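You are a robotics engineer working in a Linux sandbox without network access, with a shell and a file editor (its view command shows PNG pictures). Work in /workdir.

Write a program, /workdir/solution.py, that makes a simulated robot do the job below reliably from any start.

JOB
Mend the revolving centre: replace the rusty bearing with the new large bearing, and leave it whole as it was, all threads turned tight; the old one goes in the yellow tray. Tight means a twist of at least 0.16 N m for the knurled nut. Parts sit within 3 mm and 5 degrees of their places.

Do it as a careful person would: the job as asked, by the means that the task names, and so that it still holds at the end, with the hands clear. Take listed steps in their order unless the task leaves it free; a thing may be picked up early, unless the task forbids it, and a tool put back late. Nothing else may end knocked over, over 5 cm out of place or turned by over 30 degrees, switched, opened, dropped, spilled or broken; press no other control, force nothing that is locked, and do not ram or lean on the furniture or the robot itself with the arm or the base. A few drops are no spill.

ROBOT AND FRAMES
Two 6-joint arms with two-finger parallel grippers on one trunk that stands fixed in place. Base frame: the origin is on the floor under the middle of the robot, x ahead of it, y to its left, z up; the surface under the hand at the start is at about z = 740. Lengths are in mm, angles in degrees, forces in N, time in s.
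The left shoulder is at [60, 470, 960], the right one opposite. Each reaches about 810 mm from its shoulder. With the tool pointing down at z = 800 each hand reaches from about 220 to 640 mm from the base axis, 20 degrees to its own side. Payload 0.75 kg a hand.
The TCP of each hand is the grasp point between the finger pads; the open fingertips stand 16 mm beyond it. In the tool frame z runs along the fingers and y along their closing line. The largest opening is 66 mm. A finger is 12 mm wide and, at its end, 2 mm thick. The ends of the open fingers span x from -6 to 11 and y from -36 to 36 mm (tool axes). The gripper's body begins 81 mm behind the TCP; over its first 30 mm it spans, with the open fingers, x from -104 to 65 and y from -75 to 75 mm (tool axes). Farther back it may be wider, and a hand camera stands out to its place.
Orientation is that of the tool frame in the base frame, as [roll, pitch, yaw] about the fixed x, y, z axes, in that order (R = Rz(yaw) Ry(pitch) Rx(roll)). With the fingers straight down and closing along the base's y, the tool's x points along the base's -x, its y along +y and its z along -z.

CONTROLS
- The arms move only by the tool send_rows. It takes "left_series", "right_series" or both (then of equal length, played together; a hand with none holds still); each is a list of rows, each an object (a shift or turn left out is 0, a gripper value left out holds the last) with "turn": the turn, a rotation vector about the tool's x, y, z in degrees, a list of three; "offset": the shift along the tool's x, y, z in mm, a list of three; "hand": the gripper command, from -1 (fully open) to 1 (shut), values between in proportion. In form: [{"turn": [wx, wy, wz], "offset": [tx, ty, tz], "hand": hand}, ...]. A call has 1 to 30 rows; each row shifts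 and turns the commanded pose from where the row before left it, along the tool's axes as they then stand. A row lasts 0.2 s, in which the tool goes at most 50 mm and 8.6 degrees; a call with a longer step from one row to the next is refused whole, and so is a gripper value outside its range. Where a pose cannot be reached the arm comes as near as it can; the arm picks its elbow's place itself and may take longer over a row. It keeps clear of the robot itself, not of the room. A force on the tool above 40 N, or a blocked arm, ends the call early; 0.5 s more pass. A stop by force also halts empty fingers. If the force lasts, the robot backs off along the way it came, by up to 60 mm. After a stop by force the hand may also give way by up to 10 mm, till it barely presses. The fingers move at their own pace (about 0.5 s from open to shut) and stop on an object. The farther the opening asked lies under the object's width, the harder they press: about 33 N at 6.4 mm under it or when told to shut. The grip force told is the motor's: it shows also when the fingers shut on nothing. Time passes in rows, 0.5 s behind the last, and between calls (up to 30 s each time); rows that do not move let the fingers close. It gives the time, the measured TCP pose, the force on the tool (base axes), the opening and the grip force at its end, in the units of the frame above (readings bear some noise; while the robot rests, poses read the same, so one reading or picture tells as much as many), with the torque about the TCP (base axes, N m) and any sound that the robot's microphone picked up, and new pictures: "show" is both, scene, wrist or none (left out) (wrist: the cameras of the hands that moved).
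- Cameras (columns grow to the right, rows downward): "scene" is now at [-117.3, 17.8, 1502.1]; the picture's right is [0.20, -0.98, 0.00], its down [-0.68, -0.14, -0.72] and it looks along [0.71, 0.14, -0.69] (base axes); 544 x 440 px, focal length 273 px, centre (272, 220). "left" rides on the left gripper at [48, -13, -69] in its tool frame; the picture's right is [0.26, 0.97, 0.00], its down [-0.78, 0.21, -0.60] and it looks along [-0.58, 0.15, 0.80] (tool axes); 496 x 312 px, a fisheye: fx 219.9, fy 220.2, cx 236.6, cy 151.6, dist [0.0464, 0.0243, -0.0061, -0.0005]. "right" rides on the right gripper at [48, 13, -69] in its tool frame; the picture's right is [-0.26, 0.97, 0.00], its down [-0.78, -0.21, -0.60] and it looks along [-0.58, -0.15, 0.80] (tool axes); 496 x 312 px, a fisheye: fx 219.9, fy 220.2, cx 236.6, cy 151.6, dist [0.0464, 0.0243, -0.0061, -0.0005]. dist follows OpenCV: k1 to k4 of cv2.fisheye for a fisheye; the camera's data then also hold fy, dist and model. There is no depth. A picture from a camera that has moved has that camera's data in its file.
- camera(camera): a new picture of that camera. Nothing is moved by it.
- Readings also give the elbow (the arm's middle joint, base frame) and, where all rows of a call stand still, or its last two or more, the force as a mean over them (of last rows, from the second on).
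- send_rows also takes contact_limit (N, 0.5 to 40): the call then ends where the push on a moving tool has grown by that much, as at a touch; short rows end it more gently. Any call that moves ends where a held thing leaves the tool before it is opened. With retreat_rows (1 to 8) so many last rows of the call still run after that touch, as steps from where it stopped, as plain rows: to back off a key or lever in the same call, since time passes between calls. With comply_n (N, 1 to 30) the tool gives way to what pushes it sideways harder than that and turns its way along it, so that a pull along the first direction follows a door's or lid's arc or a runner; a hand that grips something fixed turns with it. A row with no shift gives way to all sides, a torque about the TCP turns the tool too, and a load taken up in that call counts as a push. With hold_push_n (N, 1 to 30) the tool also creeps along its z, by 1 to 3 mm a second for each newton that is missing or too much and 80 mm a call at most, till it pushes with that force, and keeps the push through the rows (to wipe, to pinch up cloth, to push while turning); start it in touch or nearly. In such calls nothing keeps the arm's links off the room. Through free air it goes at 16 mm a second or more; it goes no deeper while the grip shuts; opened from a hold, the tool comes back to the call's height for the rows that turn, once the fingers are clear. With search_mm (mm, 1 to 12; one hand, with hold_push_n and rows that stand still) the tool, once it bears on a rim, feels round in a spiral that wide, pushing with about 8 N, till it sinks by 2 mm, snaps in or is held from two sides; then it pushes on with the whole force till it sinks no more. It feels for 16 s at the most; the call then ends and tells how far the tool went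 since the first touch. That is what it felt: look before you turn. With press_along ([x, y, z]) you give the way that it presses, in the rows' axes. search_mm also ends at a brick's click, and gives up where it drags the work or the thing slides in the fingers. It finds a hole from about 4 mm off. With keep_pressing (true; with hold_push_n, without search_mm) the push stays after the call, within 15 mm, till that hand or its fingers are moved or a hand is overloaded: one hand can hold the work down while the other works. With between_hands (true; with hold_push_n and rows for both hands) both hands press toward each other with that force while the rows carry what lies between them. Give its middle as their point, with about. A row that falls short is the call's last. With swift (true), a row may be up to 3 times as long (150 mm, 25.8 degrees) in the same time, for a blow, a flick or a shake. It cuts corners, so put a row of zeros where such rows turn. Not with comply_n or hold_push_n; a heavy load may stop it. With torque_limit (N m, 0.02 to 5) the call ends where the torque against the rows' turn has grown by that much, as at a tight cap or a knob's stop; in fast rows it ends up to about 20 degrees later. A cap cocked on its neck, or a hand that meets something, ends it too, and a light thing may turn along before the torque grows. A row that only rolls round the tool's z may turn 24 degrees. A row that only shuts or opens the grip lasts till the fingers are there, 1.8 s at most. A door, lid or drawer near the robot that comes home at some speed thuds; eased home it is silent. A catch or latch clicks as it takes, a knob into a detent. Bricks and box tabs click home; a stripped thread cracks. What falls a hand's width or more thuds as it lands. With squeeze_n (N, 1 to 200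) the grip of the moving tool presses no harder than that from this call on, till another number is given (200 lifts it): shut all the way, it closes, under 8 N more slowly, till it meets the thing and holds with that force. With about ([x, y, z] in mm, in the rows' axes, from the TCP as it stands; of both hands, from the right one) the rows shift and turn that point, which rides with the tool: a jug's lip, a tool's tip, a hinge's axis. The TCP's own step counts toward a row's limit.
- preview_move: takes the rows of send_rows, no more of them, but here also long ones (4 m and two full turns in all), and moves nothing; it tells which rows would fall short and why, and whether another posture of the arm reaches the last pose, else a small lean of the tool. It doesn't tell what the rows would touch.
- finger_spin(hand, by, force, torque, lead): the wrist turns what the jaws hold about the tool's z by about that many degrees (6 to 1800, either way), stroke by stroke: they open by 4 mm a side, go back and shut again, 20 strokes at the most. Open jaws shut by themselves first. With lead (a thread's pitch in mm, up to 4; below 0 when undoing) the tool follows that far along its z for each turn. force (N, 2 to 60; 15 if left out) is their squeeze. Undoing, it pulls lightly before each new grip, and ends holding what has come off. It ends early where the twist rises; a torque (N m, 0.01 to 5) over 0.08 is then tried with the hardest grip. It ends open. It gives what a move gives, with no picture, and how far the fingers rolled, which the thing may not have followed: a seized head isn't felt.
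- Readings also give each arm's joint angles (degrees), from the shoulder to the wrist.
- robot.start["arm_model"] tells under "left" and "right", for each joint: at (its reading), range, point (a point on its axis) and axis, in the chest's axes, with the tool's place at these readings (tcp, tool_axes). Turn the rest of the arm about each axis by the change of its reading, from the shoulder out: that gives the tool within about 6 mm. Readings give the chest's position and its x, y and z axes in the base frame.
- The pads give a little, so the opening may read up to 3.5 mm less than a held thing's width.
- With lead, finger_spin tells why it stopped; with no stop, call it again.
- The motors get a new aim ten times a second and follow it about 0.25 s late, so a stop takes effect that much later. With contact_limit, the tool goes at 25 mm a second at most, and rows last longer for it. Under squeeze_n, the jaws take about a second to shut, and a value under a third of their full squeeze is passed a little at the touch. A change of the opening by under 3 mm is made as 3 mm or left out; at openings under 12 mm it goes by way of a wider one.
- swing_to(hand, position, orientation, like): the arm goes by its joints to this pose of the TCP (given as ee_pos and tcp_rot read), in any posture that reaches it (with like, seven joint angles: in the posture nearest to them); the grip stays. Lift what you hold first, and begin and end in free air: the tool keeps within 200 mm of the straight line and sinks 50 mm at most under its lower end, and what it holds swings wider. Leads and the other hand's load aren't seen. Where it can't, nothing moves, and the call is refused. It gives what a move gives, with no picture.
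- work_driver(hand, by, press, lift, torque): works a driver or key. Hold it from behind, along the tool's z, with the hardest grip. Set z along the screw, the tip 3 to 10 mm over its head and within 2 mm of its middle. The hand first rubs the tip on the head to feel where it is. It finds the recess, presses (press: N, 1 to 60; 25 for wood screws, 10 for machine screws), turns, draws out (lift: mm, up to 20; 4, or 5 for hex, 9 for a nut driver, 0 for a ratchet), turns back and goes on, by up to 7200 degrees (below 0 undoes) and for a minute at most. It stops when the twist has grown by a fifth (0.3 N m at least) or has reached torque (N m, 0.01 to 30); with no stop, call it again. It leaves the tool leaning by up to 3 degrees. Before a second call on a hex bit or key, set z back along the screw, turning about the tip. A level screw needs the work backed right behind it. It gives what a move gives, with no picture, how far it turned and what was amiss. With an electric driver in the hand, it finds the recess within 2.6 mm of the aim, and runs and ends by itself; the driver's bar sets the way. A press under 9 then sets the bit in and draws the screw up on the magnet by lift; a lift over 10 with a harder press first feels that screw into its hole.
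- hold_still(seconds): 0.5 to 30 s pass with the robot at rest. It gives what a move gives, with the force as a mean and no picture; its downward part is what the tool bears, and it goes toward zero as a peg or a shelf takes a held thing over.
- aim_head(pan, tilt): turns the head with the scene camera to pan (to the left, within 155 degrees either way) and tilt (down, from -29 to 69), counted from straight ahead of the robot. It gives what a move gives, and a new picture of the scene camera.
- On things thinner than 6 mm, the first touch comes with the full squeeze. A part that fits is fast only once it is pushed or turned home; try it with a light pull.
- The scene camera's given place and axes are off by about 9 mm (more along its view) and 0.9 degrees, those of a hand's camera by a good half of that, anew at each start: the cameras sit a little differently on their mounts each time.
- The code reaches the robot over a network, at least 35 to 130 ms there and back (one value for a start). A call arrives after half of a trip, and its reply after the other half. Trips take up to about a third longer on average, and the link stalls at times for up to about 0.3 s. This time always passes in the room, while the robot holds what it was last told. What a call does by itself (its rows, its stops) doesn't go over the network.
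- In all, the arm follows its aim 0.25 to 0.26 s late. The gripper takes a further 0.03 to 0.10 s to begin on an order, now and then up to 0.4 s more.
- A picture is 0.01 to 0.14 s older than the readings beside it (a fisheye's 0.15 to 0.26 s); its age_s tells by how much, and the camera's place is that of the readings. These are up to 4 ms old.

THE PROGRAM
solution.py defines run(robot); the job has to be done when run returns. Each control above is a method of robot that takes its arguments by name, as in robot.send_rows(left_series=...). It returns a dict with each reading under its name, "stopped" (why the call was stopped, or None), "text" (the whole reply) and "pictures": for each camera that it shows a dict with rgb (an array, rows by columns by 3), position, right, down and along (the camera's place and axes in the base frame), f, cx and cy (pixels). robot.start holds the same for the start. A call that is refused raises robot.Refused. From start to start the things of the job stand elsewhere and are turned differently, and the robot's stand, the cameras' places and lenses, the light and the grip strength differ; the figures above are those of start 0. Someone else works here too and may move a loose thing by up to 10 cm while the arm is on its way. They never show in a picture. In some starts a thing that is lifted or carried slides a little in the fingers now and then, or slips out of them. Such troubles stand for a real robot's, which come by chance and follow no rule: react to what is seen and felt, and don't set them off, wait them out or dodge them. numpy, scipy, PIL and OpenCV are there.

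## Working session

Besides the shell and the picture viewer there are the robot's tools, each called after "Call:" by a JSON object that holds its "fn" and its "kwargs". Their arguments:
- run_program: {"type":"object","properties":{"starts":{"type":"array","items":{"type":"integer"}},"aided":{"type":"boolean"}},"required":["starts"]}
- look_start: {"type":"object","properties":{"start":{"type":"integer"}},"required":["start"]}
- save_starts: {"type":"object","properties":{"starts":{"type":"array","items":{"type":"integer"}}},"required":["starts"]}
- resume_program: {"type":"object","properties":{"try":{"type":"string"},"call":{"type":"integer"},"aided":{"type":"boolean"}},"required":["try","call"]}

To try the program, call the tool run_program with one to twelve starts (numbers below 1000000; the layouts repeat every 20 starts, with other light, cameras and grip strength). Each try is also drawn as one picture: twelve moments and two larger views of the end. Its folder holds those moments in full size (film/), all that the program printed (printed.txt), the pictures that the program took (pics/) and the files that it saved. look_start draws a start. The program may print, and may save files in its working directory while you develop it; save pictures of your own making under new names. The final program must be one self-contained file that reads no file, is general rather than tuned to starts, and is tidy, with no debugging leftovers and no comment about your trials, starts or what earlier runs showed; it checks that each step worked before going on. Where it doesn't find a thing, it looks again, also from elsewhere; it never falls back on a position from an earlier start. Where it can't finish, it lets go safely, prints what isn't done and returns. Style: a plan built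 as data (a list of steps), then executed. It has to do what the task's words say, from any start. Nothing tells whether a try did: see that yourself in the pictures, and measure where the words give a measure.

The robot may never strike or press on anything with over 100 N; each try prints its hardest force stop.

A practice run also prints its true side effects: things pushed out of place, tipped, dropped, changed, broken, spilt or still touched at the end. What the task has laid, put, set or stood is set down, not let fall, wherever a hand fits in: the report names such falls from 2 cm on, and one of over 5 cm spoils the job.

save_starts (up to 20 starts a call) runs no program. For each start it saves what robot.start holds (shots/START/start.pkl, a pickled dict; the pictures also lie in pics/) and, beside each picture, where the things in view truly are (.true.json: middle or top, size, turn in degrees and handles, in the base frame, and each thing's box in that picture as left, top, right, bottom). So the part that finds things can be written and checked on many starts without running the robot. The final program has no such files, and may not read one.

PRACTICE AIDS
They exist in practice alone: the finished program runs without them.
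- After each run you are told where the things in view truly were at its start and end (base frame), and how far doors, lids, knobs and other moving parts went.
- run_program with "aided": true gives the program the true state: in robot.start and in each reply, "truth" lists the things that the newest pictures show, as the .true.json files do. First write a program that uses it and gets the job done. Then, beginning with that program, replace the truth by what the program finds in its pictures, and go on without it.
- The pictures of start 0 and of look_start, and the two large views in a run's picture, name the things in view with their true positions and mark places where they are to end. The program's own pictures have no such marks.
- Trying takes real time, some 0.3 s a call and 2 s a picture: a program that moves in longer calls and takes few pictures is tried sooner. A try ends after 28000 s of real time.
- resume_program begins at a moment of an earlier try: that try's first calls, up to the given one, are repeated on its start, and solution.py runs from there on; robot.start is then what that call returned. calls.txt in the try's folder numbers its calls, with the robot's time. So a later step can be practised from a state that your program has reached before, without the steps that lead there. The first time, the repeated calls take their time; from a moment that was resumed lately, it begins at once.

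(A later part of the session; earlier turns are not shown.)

View /workdir/pics/m.png

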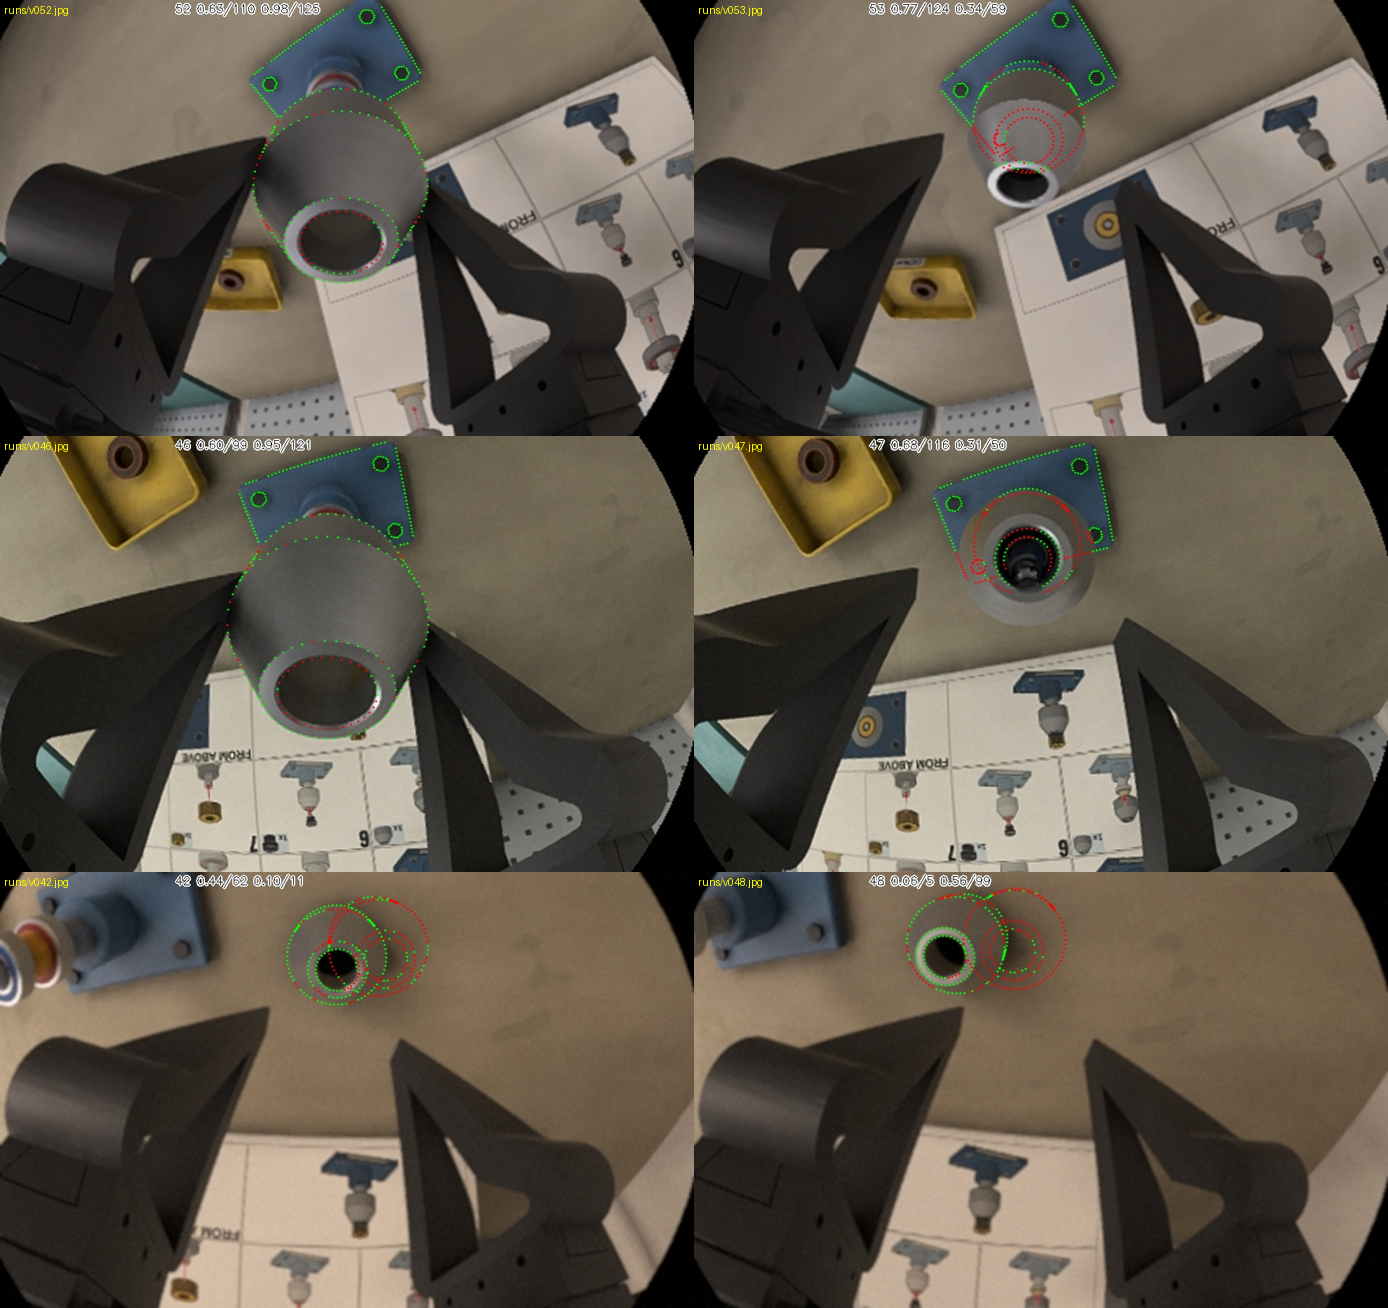

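```bash
cd /workdir; wc -l dev/core.py dev/bench.py dev/job.py dev/dbg.py; cat dev/core.py
```

```text
  741 dev/core.py
  230 dev/bench.py
  750 dev/job.py
   82 dev/dbg.py
 1803 total
import itertools

import cv2
import numpy as np
from scipy.spatial import ConvexHull
from scipy.spatial.transform import Rotation

UP = np.array([0.0, 0.0, 1.0])


class Trouble(Exception):
    """A step did not work."""


# ---------------------------------------------------------------- geometry

def turn(vector):
    """Rotation matrix of a rotation vector in degrees."""
    return cv2.Rodrigues(np.radians(np.asarray(vector, float)))[0]


def turn_of(matrix):
    return Rotation.from_matrix(matrix).as_rotvec(degrees=True)


def pose(position=(0, 0, 0), axes=None):
    result = np.eye(4)
    result[:3, 3] = position
    if axes is not None:
        result[:3, :3] = axes
    return result


def inverse(frame):
    return pose(-frame[:3, :3].T @ frame[:3, 3], frame[:3, :3].T)


def apply(frame, points):
    return np.asarray(points, float) @ frame[:3, :3].T + frame[:3, 3]


def nudge(step):
    """Frame of a six-vector: shift in mm, then turn in degrees."""
    return pose(step[:3], turn(step[3:6]))


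def step_of(frame):
    return np.r_[frame[:3, 3], turn_of(frame[:3, :3])]


def gap(goal, now):
    """Shift and turn from one pose to another, in the axes they are given in."""
    return np.r_[goal[:3, 3] - now[:3, 3], turn_of(goal[:3, :3] @ now[:3, :3].T)]


def shifted(frame, by):
    return pose(frame[:3, 3] + by, frame[:3, :3])


def slope(function, at, size=1e-3):
    base = function(at)
    return base, np.array([(function(at + size * e) - base) / size for e in np.eye(len(at))]).T


def hand_axes(heading, lean=0.0):
    """Fingers down, the camera looking towards heading, the tips leaning that way."""
    return turn([0, 0, heading]) @ turn([0, -lean, 0]) @ np.diag([-1.0, 1.0, -1.0])


def eased(move, pace):
    """Shares of a move, one a row, that begin and end slowly."""
    count = int(np.ceil(1.3 * max(np.linalg.norm(move[:3]) / pace, np.linalg.norm(move[3:]) / 6.5, 0.1)))
    shares = (np.arange(count) + 1) / count
    return shares - 0.6 * np.sin(2 * np.pi * shares) / (2 * np.pi)


def elevation(vector):
    return np.degrees(np.arctan2(vector[2], np.hypot(vector[0], vector[1])))


# ---------------------------------------------------------------- pictures

class Picture:
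    def __init__(self, data):
        self.rgb = data["rgb"]
        self.smooth = cv2.GaussianBlur(self.rgb.astype(np.float32), (0, 0), 0.7)
        self.focal = np.array([data["f"], data.get("fy", data["f"])])
        self.centre = np.array([data["cx"], data["cy"]])
        self.dist = data.get("dist")
        self.size = np.array(self.rgb.shape[1::-1])
        axes = np.c_[data["right"], data["down"], data["along"]]
        self.frame = pose(data["position"], Rotation.from_matrix(axes).as_matrix())

    def _stretch(self, angle):
        k, s = self.dist, angle * angle
        return 1 + s * (k[0] + s * (k[1] + s * (k[2] + s * k[3])))

    def project(self, points):
        """Pixels of points given in the camera's frame."""
        if self.dist is None:
            return points[..., :2] / np.maximum(points[..., 2:], 1) * self.focal + self.centre
        off = np.hypot(points[..., 0], points[..., 1]) + 1e-9
        angle = np.minimum(np.arctan2(off, points[..., 2]), 1.6)
        scale = angle * self._stretch(angle) / off
        return points[..., :2] * scale[..., None] * self.focal + self.centre

    def rays(self, pixels):
        flat = (np.asarray(pixels, float) - self.centre) / self.focal
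        off = np.hypot(flat[..., 0], flat[..., 1]) + 1e-9
        angle = np.arctan(off) if self.dist is None else off
        for _ in range(0 if self.dist is None else 10):
            angle = off / self._stretch(angle)
        return np.concatenate([flat * (np.sin(angle) / off)[..., None], np.cos(angle)[..., None]], -1)

    def inside(self, pixels, margin=4):
        framed = np.all((pixels > margin) & (pixels < self.size - 1 - margin), -1)
        if self.dist is None:
            return framed
        return framed & (np.linalg.norm(pixels - self.centre, axis=-1) < 245)

    def sample(self, pixels, image=None):
        x, y = pixels[..., 0].astype(np.float32), pixels[..., 1].astype(np.float32)
        return cv2.remap(self.smooth if image is None else image, x, y, cv2.INTER_LINEAR,
                         borderMode=cv2.BORDER_REPLICATE)


# ---------------------------------------------------------------- edge models

ANY, BLUE, DARK = 0, 1, 2


def segment(start, end, count, kind=ANY):
    """Edge samples as rows of point, direction and kind."""
    start, end = np.array(start, float), np.array(end, float)
    share = ((np.arange(count) + 0.5) / count)[:, None]
    along = np.tile((end - start) / np.linalg.norm(end - start), (count, 1))
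    return np.c_[start + share * (end - start), along, np.full(count, kind)]


def circle(radius, height, count, kind=ANY):
    angle = (np.arange(count) + 0.5) * 2 * np.pi / count
    x, y, zero = np.cos(angle), np.sin(angle), np.zeros(count)
    return np.c_[radius * x, radius * y, zero + height, -y, x, zero, zero + kind]


def limbs(low, high, eye, count):
    """The two outlines of a cylinder or cone between two (radius, height) points."""
    taper = (high[0] - low[0]) / (high[1] - low[1])
    cosine = (low[0] + taper * (eye[2] - low[1])) / (np.hypot(eye[0], eye[1]) + 1e-9)
    if abs(cosine) > 0.95:
        return np.zeros((0, 7))
    edges = []
    for side in (1, -1):
        angle = np.arctan2(eye[1], eye[0]) + side * np.arccos(cosine)
        out = np.array([np.cos(angle), np.sin(angle)])
        edges.append(segment(np.r_[low[0] * out, low[1]], np.r_[high[0] * out, high[1]], count))
    return np.vstack(edges)


class Turned:
    """A body of revolution: its outer profile as (radius, height) from the foot up, and its bore."""

    def __init__(self, profile, bore=0.0, rings=(), outlined=True):
        self.profile = np.array(profile, float)
        self.bore = bore
        self.rings = rings
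        self.outlined = outlined
        self.radius = self.profile[:, 0].max()
        self.height = self.profile[-1, 1]

    def edges(self, eye):
        found = [np.zeros((0, 7))]
        for radius, height in self.rings:
            found.append(circle(radius, height, int(12 + 2.2 * radius)))
        for low, high in zip(self.profile[:-1], self.profile[1:]):
            if self.outlined and high[1] - low[1] > 3:
                found.append(limbs(low, high, eye, int((high[1] - low[1]) / 2.5)))
        return np.vstack(found)

    def hides(self, points, eye, grow):
        levels = self.profile[:, 1] + 1e-6 * np.arange(len(self.profile))
        heights = np.linspace(levels[0] - grow, levels[-1] + grow, int(levels[-1] - levels[0]) + 3)
        radii = np.interp(heights, levels, self.profile[:, 0]) + grow
        ray = eye - points
        rise = np.where(np.abs(ray[:, 2]) < 1e-3, 1e-3, ray[:, 2])
        share = (heights - points[:, 2:]) / rise[:, None]
        off = np.hypot(points[:, :1] + share * ray[:, :1], points[:, 1:2] + share * ray[:, 1:2])
        hit = ((off < radii) & (off > self.bore - grow) & (share > 0) & (share < 1)).any(1)
        share = -(points[:, :2] * ray[:, :2]).sum(1) / ((ray[:, :2] ** 2).sum(1) + 1e-9)
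        near = points + np.clip(share, 0, 1)[:, None] * ray
        wall = np.interp(near[:, 2], heights, radii, left=-1, right=-1)
        return hit | ((np.hypot(near[:, 0], near[:, 1]) < wall) & (share > 0) & (share < 1))


class Plate:
    """The stand's blue plate with its four bolts and its label."""
    HALF = (40.2, 60.2)
    TOP = 11.1

    def edges(self, eye):
        found = []
        for out in np.array([[1, 0], [0, 1], [-1, 0], [0, -1]]):
            side = np.array([-out[1], out[0]])
            half, length = np.abs(out) @ self.HALF, np.abs(side) @ self.HALF - 4
            facing = eye[:2] @ out > half
            height = 1.2 if facing else 8.8
            edge = segment(np.r_[out * half - side * length, height],
                           np.r_[out * half + side * length, height], int(0.7 * length), BLUE)
            if out[0] == -1:
                edge = edge[np.abs(np.abs(edge[:, 1]) - 40.5) > 4.5]
                if facing:
                    edge[np.abs(edge[:, 1]) < 40, 2] = 8.3
            found.append(edge)
        angle = np.radians(60 * np.arange(7))
        for bolt in np.array([[1, 1], [1, -1], [-1, 1], [-1, -1]]) * [26.2, 46.5]:
            corners = bolt + 5.78 * np.c_[np.cos(angle), np.sin(angle)]
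            for a, b in zip(corners[:-1], corners[1:]):
                middle = (a + b) / 2
                height = self.TOP if (eye[:2] - middle) @ (middle - bolt) > 0 else 14.4
                found.append(segment(np.r_[b, height], np.r_[a, height], 3, BLUE))
        return np.vstack(found)

    def hides(self, points, eye, grow):
        return np.zeros(len(points), bool)


class Fingers:
    """Both fingers at one opening, in the tool's frame."""
    TIP = 16.0
    BLADE = ConvexHull([(-1.2, 0, 16), (8.6, 0, 16), (8.6, 2.2, 16), (-1.2, 2.2, 16), (-29, 7.5, -60),
                        (20, 5.6, -40), (20, 27, -40), (-29, 27, -60), (15, 8, -64)]).equations
    KNUCKLE = ConvexHull([(x, y, z) for y in (6, 36) for x, z in
                          ((20, -39), (26.5, -45), (28, -51), (25, -58), (25, -81), (-20, -81))]).equations

    def __init__(self, opening):
        self.half = opening / 2

    def edges(self, eye):
        found = []
        for side in (1, -1):
            for start, end, count in (((7.5, 0, 16), (0, 0, 16), 10),
                                      ((-1.85, 0.23, 14), (-19.2, 5, -34), 36),
                                      ((13.73, 13.5, -10), (8.95, 3.1, 14), 24)):
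                ends = (np.array([start, end]) + [0, self.half, 0]) * [1, side, 1]
                found.append(segment(*ends[::side], count, DARK))
        return np.vstack(found)

    def hides(self, points, eye, grow):
        hit = np.zeros(len(points), bool)
        for side in (1, -1):
            start = points * [1, side, 1] - [0, self.half, 0]
            ray = eye * [1, side, 1] - [0, self.half, 0] - start
            for faces in (self.BLADE, self.KNUCKLE):
                outside = start @ faces[:, :3].T + faces[:, 3] - grow
                closing = ray @ faces[:, :3].T
                share = -outside / np.where(np.abs(closing) < 1e-9, 1e-9, closing)
                enter = np.maximum(np.where(closing < 0, share, 0).max(1), 0)
                hit |= enter < np.minimum(np.where(closing >= 0, share, 1).min(1), 1)
        return hit


# ---------------------------------------------------------------- fitting models to a picture

class Fit:
    """Moves a group of bodies as one until their edges lie on those of a picture.

    bodies are (shape, frame in the group); screens are (shape, frame in the camera) that hide them.
    """

    def __init__(self, picture, bodies, screens=()):
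        self.picture, self.bodies, self.screens = picture, bodies, screens

    def visible(self, frame):
        eye = inverse(frame)[:3, 3]
        found = []
        for shape, place in self.bodies:
            edges = shape.edges(apply(inverse(place), eye))
            if isinstance(shape, Turned):
                edges = edges[~shape.hides(edges[:, :3], apply(inverse(place), eye), -0.35)]
            edges[:, :3], edges[:, 3:6] = apply(place, edges[:, :3]), edges[:, 3:6] @ place[:3, :3].T
            for other, spot in self.bodies:
                if other is not shape and len(edges):
                    back = inverse(spot)
                    grow = 1.2 if isinstance(shape, Plate) else -0.2
                    edges = edges[~other.hides(apply(back, edges[:, :3]), apply(back, eye), grow)]
            found.append(edges)
        edges = np.vstack(found)
        points = apply(frame, edges[:, :3])
        seen = self.picture.inside(self.picture.project(points))
        for shape, place in self.screens:
            back = inverse(place)
            seen &= ~shape.hides(apply(back, points), back[:3, 3], 1.0)
        return edges[seen]

    def pixels(self, frame, edges):
        spots = self.picture.project(apply(frame, edges[:, :3]))
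        along = self.picture.project(apply(frame, edges[:, :3] + 0.3 * edges[:, 3:6])) - spots
        along /= np.linalg.norm(along, axis=1)[:, None] + 1e-9
        return spots, along

    def contrast(self, spots, along, kinds, reach):
        """Edge strength across each sample, by half pixels."""
        across = along[:, ::-1] * [-1, 1]
        steps = np.arange(-reach - 1.5, reach + 1.6, 0.5)
        line = spots[:, None] + steps[None, :, None] * across[:, None]
        colour = sum(self.picture.sample(line + side * along[:, None]) for side in (-1, 0, 1)) / 3
        change = (colour[:, 4:] + colour[:, 3:-1] - colour[:, 1:-3] - colour[:, :-4]) / 3
        strength = np.select([kinds[:, None] == BLUE, kinds[:, None] == DARK],
                             [change[..., 0] - change[..., 2], change.mean(2)],
                             0.6 * np.linalg.norm(change, axis=2))
        return steps[2:-2], np.maximum(strength, 0), across

    def match(self, frame, edges, reach):
        spots, along = self.pixels(frame, edges)
        steps, strength, across = self.contrast(spots, along, edges[:, 6], reach)
        middle = strength[:, 1:-1]
        peak = (middle >= strength[:, :-2]) & (middle > strength[:, 2:])
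        merit = peak * np.sqrt(middle) * np.exp(-0.5 * (steps[1:-1] / (0.7 * reach)) ** 2)
        rows, best = np.arange(len(edges)), merit.argmax(1) + 1
        a, b, c = (strength[rows, best + k] for k in (-1, 0, 1))
        offset = steps[best] + 0.25 * np.clip((a - c) / np.minimum(a - 2 * b + c, -1e-6), -1, 1)
        weight = np.clip((b - 1.5) / 6, 0, 1) * (merit.max(1) > 0)
        return spots + offset[:, None] * across, across, weight

    def refine(self, prior, spread, step, reaches):
        """Step from the prior pose, its information, and the weight and share of matched samples."""
        stiffness = np.linalg.inv(spread)
        for reach in reaches:
            edges = self.visible(prior @ nudge(step))
            if len(edges) < 12:
                return step, np.zeros((6, 6)), 0.0, 0.0
            targets, across, weight = self.match(prior @ nudge(step), edges, reach)

            def miss(x):
                spots = self.picture.project(apply(prior @ nudge(x), edges[:, :3]))
                return ((spots - targets) * across).sum(1)

            error, jacobian = slope(miss, step)
            for _ in range(4):
                trust = weight / (1 + (error / (0.25 * reach + 0.2)) ** 2) ** 2 / max(1, reach / 3) ** 2
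                information = jacobian.T @ (jacobian * trust[:, None])
                change = np.linalg.solve(information + stiffness,
                                         jacobian.T @ (trust * error) + stiffness @ step)
                step, error = step - change, error - jacobian @ change
< truncated lines 351-440 >
....nominal(self.joints)) @ Picture(start["pictures"][side]).frame
        self.expect(stand)
        self.sag = np.array([0.0, -1.1, -0.6, 0.0, 0.0, 0.0])
        self.held, self.hold, self.lean, self.span = None, None, 0, 66.0
        self.aim_known = False
        self.aim = self.joints.copy()
        self.command = self.nominal(self.aim)
        self.seen_from = self.joints.copy()
        self.roll_sign = np.sign(self.axes[5] @ self.tool[:3, 2])
        self.wrist = apply(inverse(self.tool), self.points[4])
        links = np.diff(self.points[[1, 2, 4]], axis=0)
        self.length = np.linalg.norm(links, axis=1).sum()
        self.lowest = elevation(links[0]) - (self.limits[1, 1] - 2 - self.home[1])

    def expect(self, stand):
        """Begins to learn anew, from a rough frame of the stand."""
        self.stand, self.state, self.calibrated = stand, np.zeros(24), False
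        self.spread = spread_of(16, 16, 7, 0.7, 0.7, 4, 1, 0.7, 0.7, 3, 3, 3, 6, 4, 5, 0.4, 0.4, 0.4, *[1] * 6)
        self.spread[LOCAL, LOCAL] = LOCAL_SPREAD

    # kinematics

    def nominal(self, joints, jacobian=False):
        frame, axes, points = np.eye(4), [], []
        for axis, point, angle in zip(self.axes, self.points, joints - self.home):
            axes.append(frame[:3, :3] @ axis)
            points.append(frame[:3, :3] @ point + frame[:3, 3])
            rotation = turn(axis * angle)
            frame = frame @ pose(point - rotation @ point, rotation)
        frame = frame @ self.tool
        if not jacobian:
            return frame
        axes = np.array(axes)
        return frame, np.vstack([np.radians(np.cross(axes, frame[:3, 3] - points).T), axes.T])

    def actual(self, joints, state=None):
        state = self.state if state is None else state
        frame = self.nominal(joints + state[ZERO])
        return inverse(self.stand @ nudge(state[STAND])) @ frame @ nudge(state[LOCAL])

    def camera_in_tool(self, state=None):
        return nudge((self.state if state is None else state)[MOUNT]) @ self.mount

    def camera(self, state=None):
        return self.actual(self.joints, state) @ self.camera_in_tool(state)

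    @property
    def where(self):
        return self.actual(self.joints)

    def solve_nominal(self, goal, joints):
        for _ in range(40):
            frame, jacobian = self.nominal(joints, True)
            error = gap(goal, frame)
            if np.abs(error).max() < 0.005:
                return joints
            change = np.linalg.solve(jacobian.T @ jacobian + 1e-5 * np.eye(6), jacobian.T @ error)
            joints = joints + change * min(1, 15 / np.abs(change).max())
        return None

    def solve(self, goal, joints=None):
        """Joint readings at which the tool is truly at goal, or None."""
        joints = self.joints if joints is None else joints
        frame = self.stand @ nudge(self.state[STAND]) @ goal @ inverse(nudge(self.state[LOCAL]))
        joints = self.solve_nominal(frame, joints + self.state[ZERO])
        return None if joints is None else joints - self.state[ZERO]

    @property
    def shoulder(self):
        return apply(inverse(self.stand @ nudge(self.state[STAND])), self.points[1])

    @property
    def pivot(self):
        """The point of the tool that matters: the foot of what it holds, else the pads."""
        return self.hold[:3, 3] if self.held else np.array([0.0, 0.0, 10.0])

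    def outward(self, place):
        way = place[:2] - self.shoulder[:2]
        return np.degrees(np.arctan2(way[1], way[0]))

    def stretch(self, goal):
        """The wrist's distance from the shoulder, and the most that elbow and shoulder allow."""
        way = apply(goal, self.wrist) - self.shoulder
        return np.linalg.norm(way), self.length * np.cos(np.radians(max(7, self.lowest - elevation(way))))

    def lean_in(self, goal, about=None):
        """The goal, leant about a point towards the shoulder just as far as the arm's reach needs."""
        about = apply(goal, self.pivot) if about is None else about
        for _ in range(4):
            stretch, reach = self.stretch(goal)
            if stretch < reach + 0.05:
                break
            hand, arm = apply(goal, self.wrist) - about, self.shoulder - about
            near, far = np.linalg.norm(hand), np.linalg.norm(arm)
            wanted = np.arccos(np.clip((near ** 2 + far ** 2 - reach ** 2) / (2 * near * far), -1, 1))
            axis = np.cross(hand, arm)
            rotation = turn(axis / np.linalg.norm(axis) * np.degrees(np.arccos(hand @ arm / near / far) - wanted))
            goal = pose(about - rotation @ about, rotation) @ goal
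        return goal

    def posture(self, goal):
        """Joint readings within their ranges for a goal that may lie far off."""
        goal = self.lean_in(goal)
        guess = np.array([self.outward(apply(goal, self.wrist)) * self.axes[0, 2], 30, 60, 0, 80, 0])
        rolled = self.actual(guess)[:3, :3].T @ goal[:3, 1]
        guess[5] = self.roll_sign * np.degrees(np.arctan2(-rolled[0], rolled[1]))
        joints = self.solve(goal, guess)
        if joints is None or np.any(joints < self.limits[:, 0]) or np.any(joints > self.limits[:, 1]):
            raise Trouble("a pose is out of reach")
        return joints

    def at_ease(self, goal):
        """Whether the goal leaves every joint some play."""
        try:
            joints = self.posture(goal)
        except Trouble:
            return False
        return bool(np.all((joints > self.limits[:, 0] + PLAY) & (joints < self.limits[:, 1] - PLAY)))

    # readings

    def read(self, reply):
        side = self.side
        joints = np.array(reply[side + "_joint angles"])[JOINTS]
        axes = Rotation.from_euler("xyz", reply[side + "_tcp_rot"], degrees=True).as_matrix()
        frame, jacobian = self.nominal(joints, True)
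        weight = np.array([8.0, 8, 8, 15, 15, 15])
        error, jacobian = gap(pose(reply[side + "_ee_pos"], axes), frame) * weight, jacobian * weight[:, None]
        self.joints = joints + np.linalg.solve(jacobian.T @ jacobian + 900 * np.eye(6), jacobian.T @ error)
        self.opening = reply[side + "_opening"]
        self.force = np.array(reply.get(side + "_mean force", reply[side + "_ft_force"]))
        self.moment = np.array(reply[side + "_moment"])
        self.reply = reply
        return reply

    def rows(self, series, **options):
        return self.read(self.robot.send_rows(**{self.side + "_series": series}, **options))

    def picture(self):
        self.rows([{}])
        return Picture(self.robot.camera(camera=self.side)["pictures"][self.side])

    # learning from pictures

    def drift(self):
        """Lets the local rest fade with the way gone since the last picture."""
        way = np.linalg.norm((self.joints - self.seen_from) * [1, 1, 1, 1, 1, 0.4])
        self.seen_from = self.joints.copy()
        keep = np.exp(-way / 25 - 0.03)
        self.state[LOCAL] *= keep
        self.spread[LOCAL] *= keep
        self.spread[:, LOCAL] *= keep
        self.spread[LOCAL, LOCAL] += LOCAL_SPREAD * (1 - keep ** 2)

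    def learn(self, predict, picture, bodies, screens, least):
        """Fits bodies whose pose in the camera follows from the state, and updates the state."""
        prior = predict(self.state)
        _, jacobian = slope(lambda state: step_of(inverse(prior) @ predict(state)), self.state)
        spread = jacobian @ self.spread @ jacobian.T + spread_of(0.1, 0.1, 0.1, 0.03, 0.03, 0.03)
        fit = Fit(picture, bodies, screens)
        found = fit.solve(prior, spread, 6 if np.trace(spread[:3, :3]) > 9 else 0)
        if found.share < least:
            found = fit.solve(prior, 4 * spread, 6)
            self.spread[LOCAL, LOCAL] *= 4 if found.share >= least else 1
        found.good = found.share >= least and found.weight > 20
        FITS.append((fit, found))  #D
        if not found.good:
            return found
        noise = np.linalg.inv(0.5 * found.information + 1e-4 * np.eye(6))
        measured = found.step + np.linalg.solve(found.information + 1e-4 * np.eye(6),
                                                np.linalg.solve(spread, found.step))
        noise += spread_of(0.1, 0.1, 0.1, 0.03, 0.03, 0.03)
        state = self.state
        for _ in range(3):
            expected, jacobian = slope(lambda x: step_of(inverse(prior) @ predict(x)), state)
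            gain = self.spread @ jacobian.T @ np.linalg.inv(jacobian @ self.spread @ jacobian.T + noise)
            state = self.state + gain @ (measured - expected - jacobian @ (self.state - state))
        self.state = state
        self.spread = self.spread - gain @ jacobian @ self.spread
        self.spread = (self.spread + self.spread.T) / 2
        return found

    def unturn_stand(self):
        """Takes the turn about the spindle out of the stand's frame, and returns it."""
        angle = self.state[STAND][5]
        self.state[STAND][3:] = turn_of(turn(self.state[STAND][3:]) @ turn([0, 0, -angle]))
        return angle

    def finger_screen(self):
        return Fingers(self.opening), inverse(self.camera_in_tool())

    # moving

    def lead(self, joints):
        """How far the aim lies from the joints when their friction is at ease."""
        if not self.held or not self.held.weight:
            return self.sag
        lever = np.degrees(self.nominal(joints, True)[1][2]) / 1000
        return self.sag + self.held.weight * lever / STIFFNESS

    def row(self, step):
        """The row for a step, rounded as the robot rounds it, so that the commanded pose stays known."""
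        step = np.r_[step[:3].round(1), step[3:].round(2)]
        self.command = self.command @ nudge(step)
        return {"offset": step[:3].tolist(), "turn": step[3:].tolist()}

    def send(self, aims, **options):
        series, reach = [], 3 if options.get("swift") else 1
        for aim in aims:
            origin = self.command
            move = step_of(inverse(origin) @ self.nominal(aim))
            parts = int(max(np.linalg.norm(move[:3]) / 48, np.linalg.norm(move[3:]) / 8.4) / reach) + 1
            series += [self.row(step_of(inverse(self.command) @ origin @ nudge(move * part / parts)))
                       for part in range(1, parts + 1)]
            self.aim = aim
        for first in range(0, len(series), 30):
            if self.rows(series[first:first + 30], **options)["stopped"]:
                self.forget_aim()
                return False
        return True

    def forget_aim(self):
        """After a stop the commanded pose is the measured one."""
        self.aim = self.joints + self.lead(self.joints)
        self.command = self.nominal(self.aim)
        self.aim_known = False
        say('    STOP', self.reply["stopped"], self.force.round(0))  #D

    def joints_at(self, poses):
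        path = [self.joints]
        for goal in poses:
            path.append(self.solve(self.lean_in(goal), path[-1]))
            if path[-1] is None:
                raise Trouble("a pose is out of reach")
        return np.array(path[1:])

    def line(self, start, goal, pace):
        """Poses along a straight line."""
        move = gap(goal, start)
        return [pose(start[:3, 3] + share * move[:3], turn(share * move[3:]) @ start[:3, :3])
                for share in eased(move, pace)]

    def arc(self, start, goal, pace):
        """Poses along the way on which all joints turn evenly."""
        first, last = self.posture(start), self.posture(goal)
        move = np.r_[gap(goal, start)[:3], np.abs(last - first).max(), 0, 0]
        return [self.actual(first + share * (last - first)) for share in eased(move, pace)]

    def follow(self, poses, shake=0.0, **options):
        """Goes through the poses, one a row, leading each joint by its sag and sliding friction."""
        path = self.joints_at(poses)
        heading = np.tanh(np.diff(np.vstack([self.joints, path]), axis=0) / 0.05)
        wave = np.cos(np.pi / 2 * np.arange(len(path)))[:, None]
        extra = shake * wave * SHAKE + (0.4 if shake else 0.7) * heading * BAND
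        aims = [joints + self.lead(joints) + more for joints, more in zip(path, extra)]
        return self.send(aims + [aims[-1], path[-1] + self.lead(path[-1])], **options)

    def move(self, goal, pace=25.0, **options):
        return self.follow(self.line(self.where, goal, pace), **options)

    def settle(self, goal, within=0.8, upright=1.2):
        """Comes to rest at goal from a run-up in which every joint slides one way, against a known friction."""
        joints = self.joints_at([goal])[0]
        frame, jacobian = self.nominal(joints, True)
        lever = jacobian[:3] + np.radians(np.cross(jacobian[3:].T, frame[:3, :3] @ self.pivot)).T
        run_up = np.r_[RUN_UP, np.linalg.solve(lever[:, 2:5], 6 * UP - lever[:, :2] @ RUN_UP), 0]
        friction = np.sign(run_up) * BAND
        for attempt in range(6):
            aim = joints + self.lead(joints)
            if not self.send([aim + share * run_up + friction for share in (0.2, 0.6, 1, 1)]
                             + [aim + share * run_up - friction for share in (0.9, 0.6, 0.3, 0)]):
                raise Trouble(f"the arm was stopped: {self.reply['stopped']}")
            self.sag = self.sag + np.clip(joints - self.joints, -0.7, 0.7) * (0.5 if attempt else 0.7)
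            left = apply(goal, self.pivot) - apply(self.where, self.pivot)
            if np.hypot(*left[:2]) < within + 0.1 * attempt and abs(left[2]) < upright:
                break
        say('    settle', left, attempt + 1)  #D

    def ease(self):
        """Takes the push or pull off the tool."""
        self.send([self.joints + self.lead(self.joints)])

    def swing(self, goal):
        """Goes by the joints, after which the commanded pose is known exactly."""
        aim = self.posture(goal)
        aim = aim + self.lead(aim)
        frame = self.nominal(aim)
        position, angles = frame[:3, 3].round(1), Rotation.from_matrix(frame[:3, :3]).as_euler("xyz", True).round(1)
        self.read(self.robot.swing_to(hand=self.side, position=position.tolist(), orientation=angles.tolist(),
                                      like=np.insert(aim, 2, 0).tolist()))
        self.command = pose(position, Rotation.from_euler("xyz", angles, True).as_matrix())
        self.aim, self.aim_known = aim, True

    def roll(self, angle, pace=24.0, **options):
        """Turns the last joint alone, clockwise as seen from behind the tool."""
        count = max(1, int(np.ceil(abs(angle) / pace)))
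        reply = self.rows([self.row(np.array([0, 0, 0, 0, 0, angle / count])) for _ in range(count)], **options)
        self.aim = self.aim + [0, 0, 0, 0, 0, angle * self.roll_sign]
        if reply["stopped"]:
            self.forget_aim()
        return reply

    def open_to(self, width):
        self.span = width
        self.rows([{"hand": float(np.clip(1 - width / 33.3, -1, 1))}])

    def shut(self, **options):
        self.rows([{"hand": 1.0}], **options)
```

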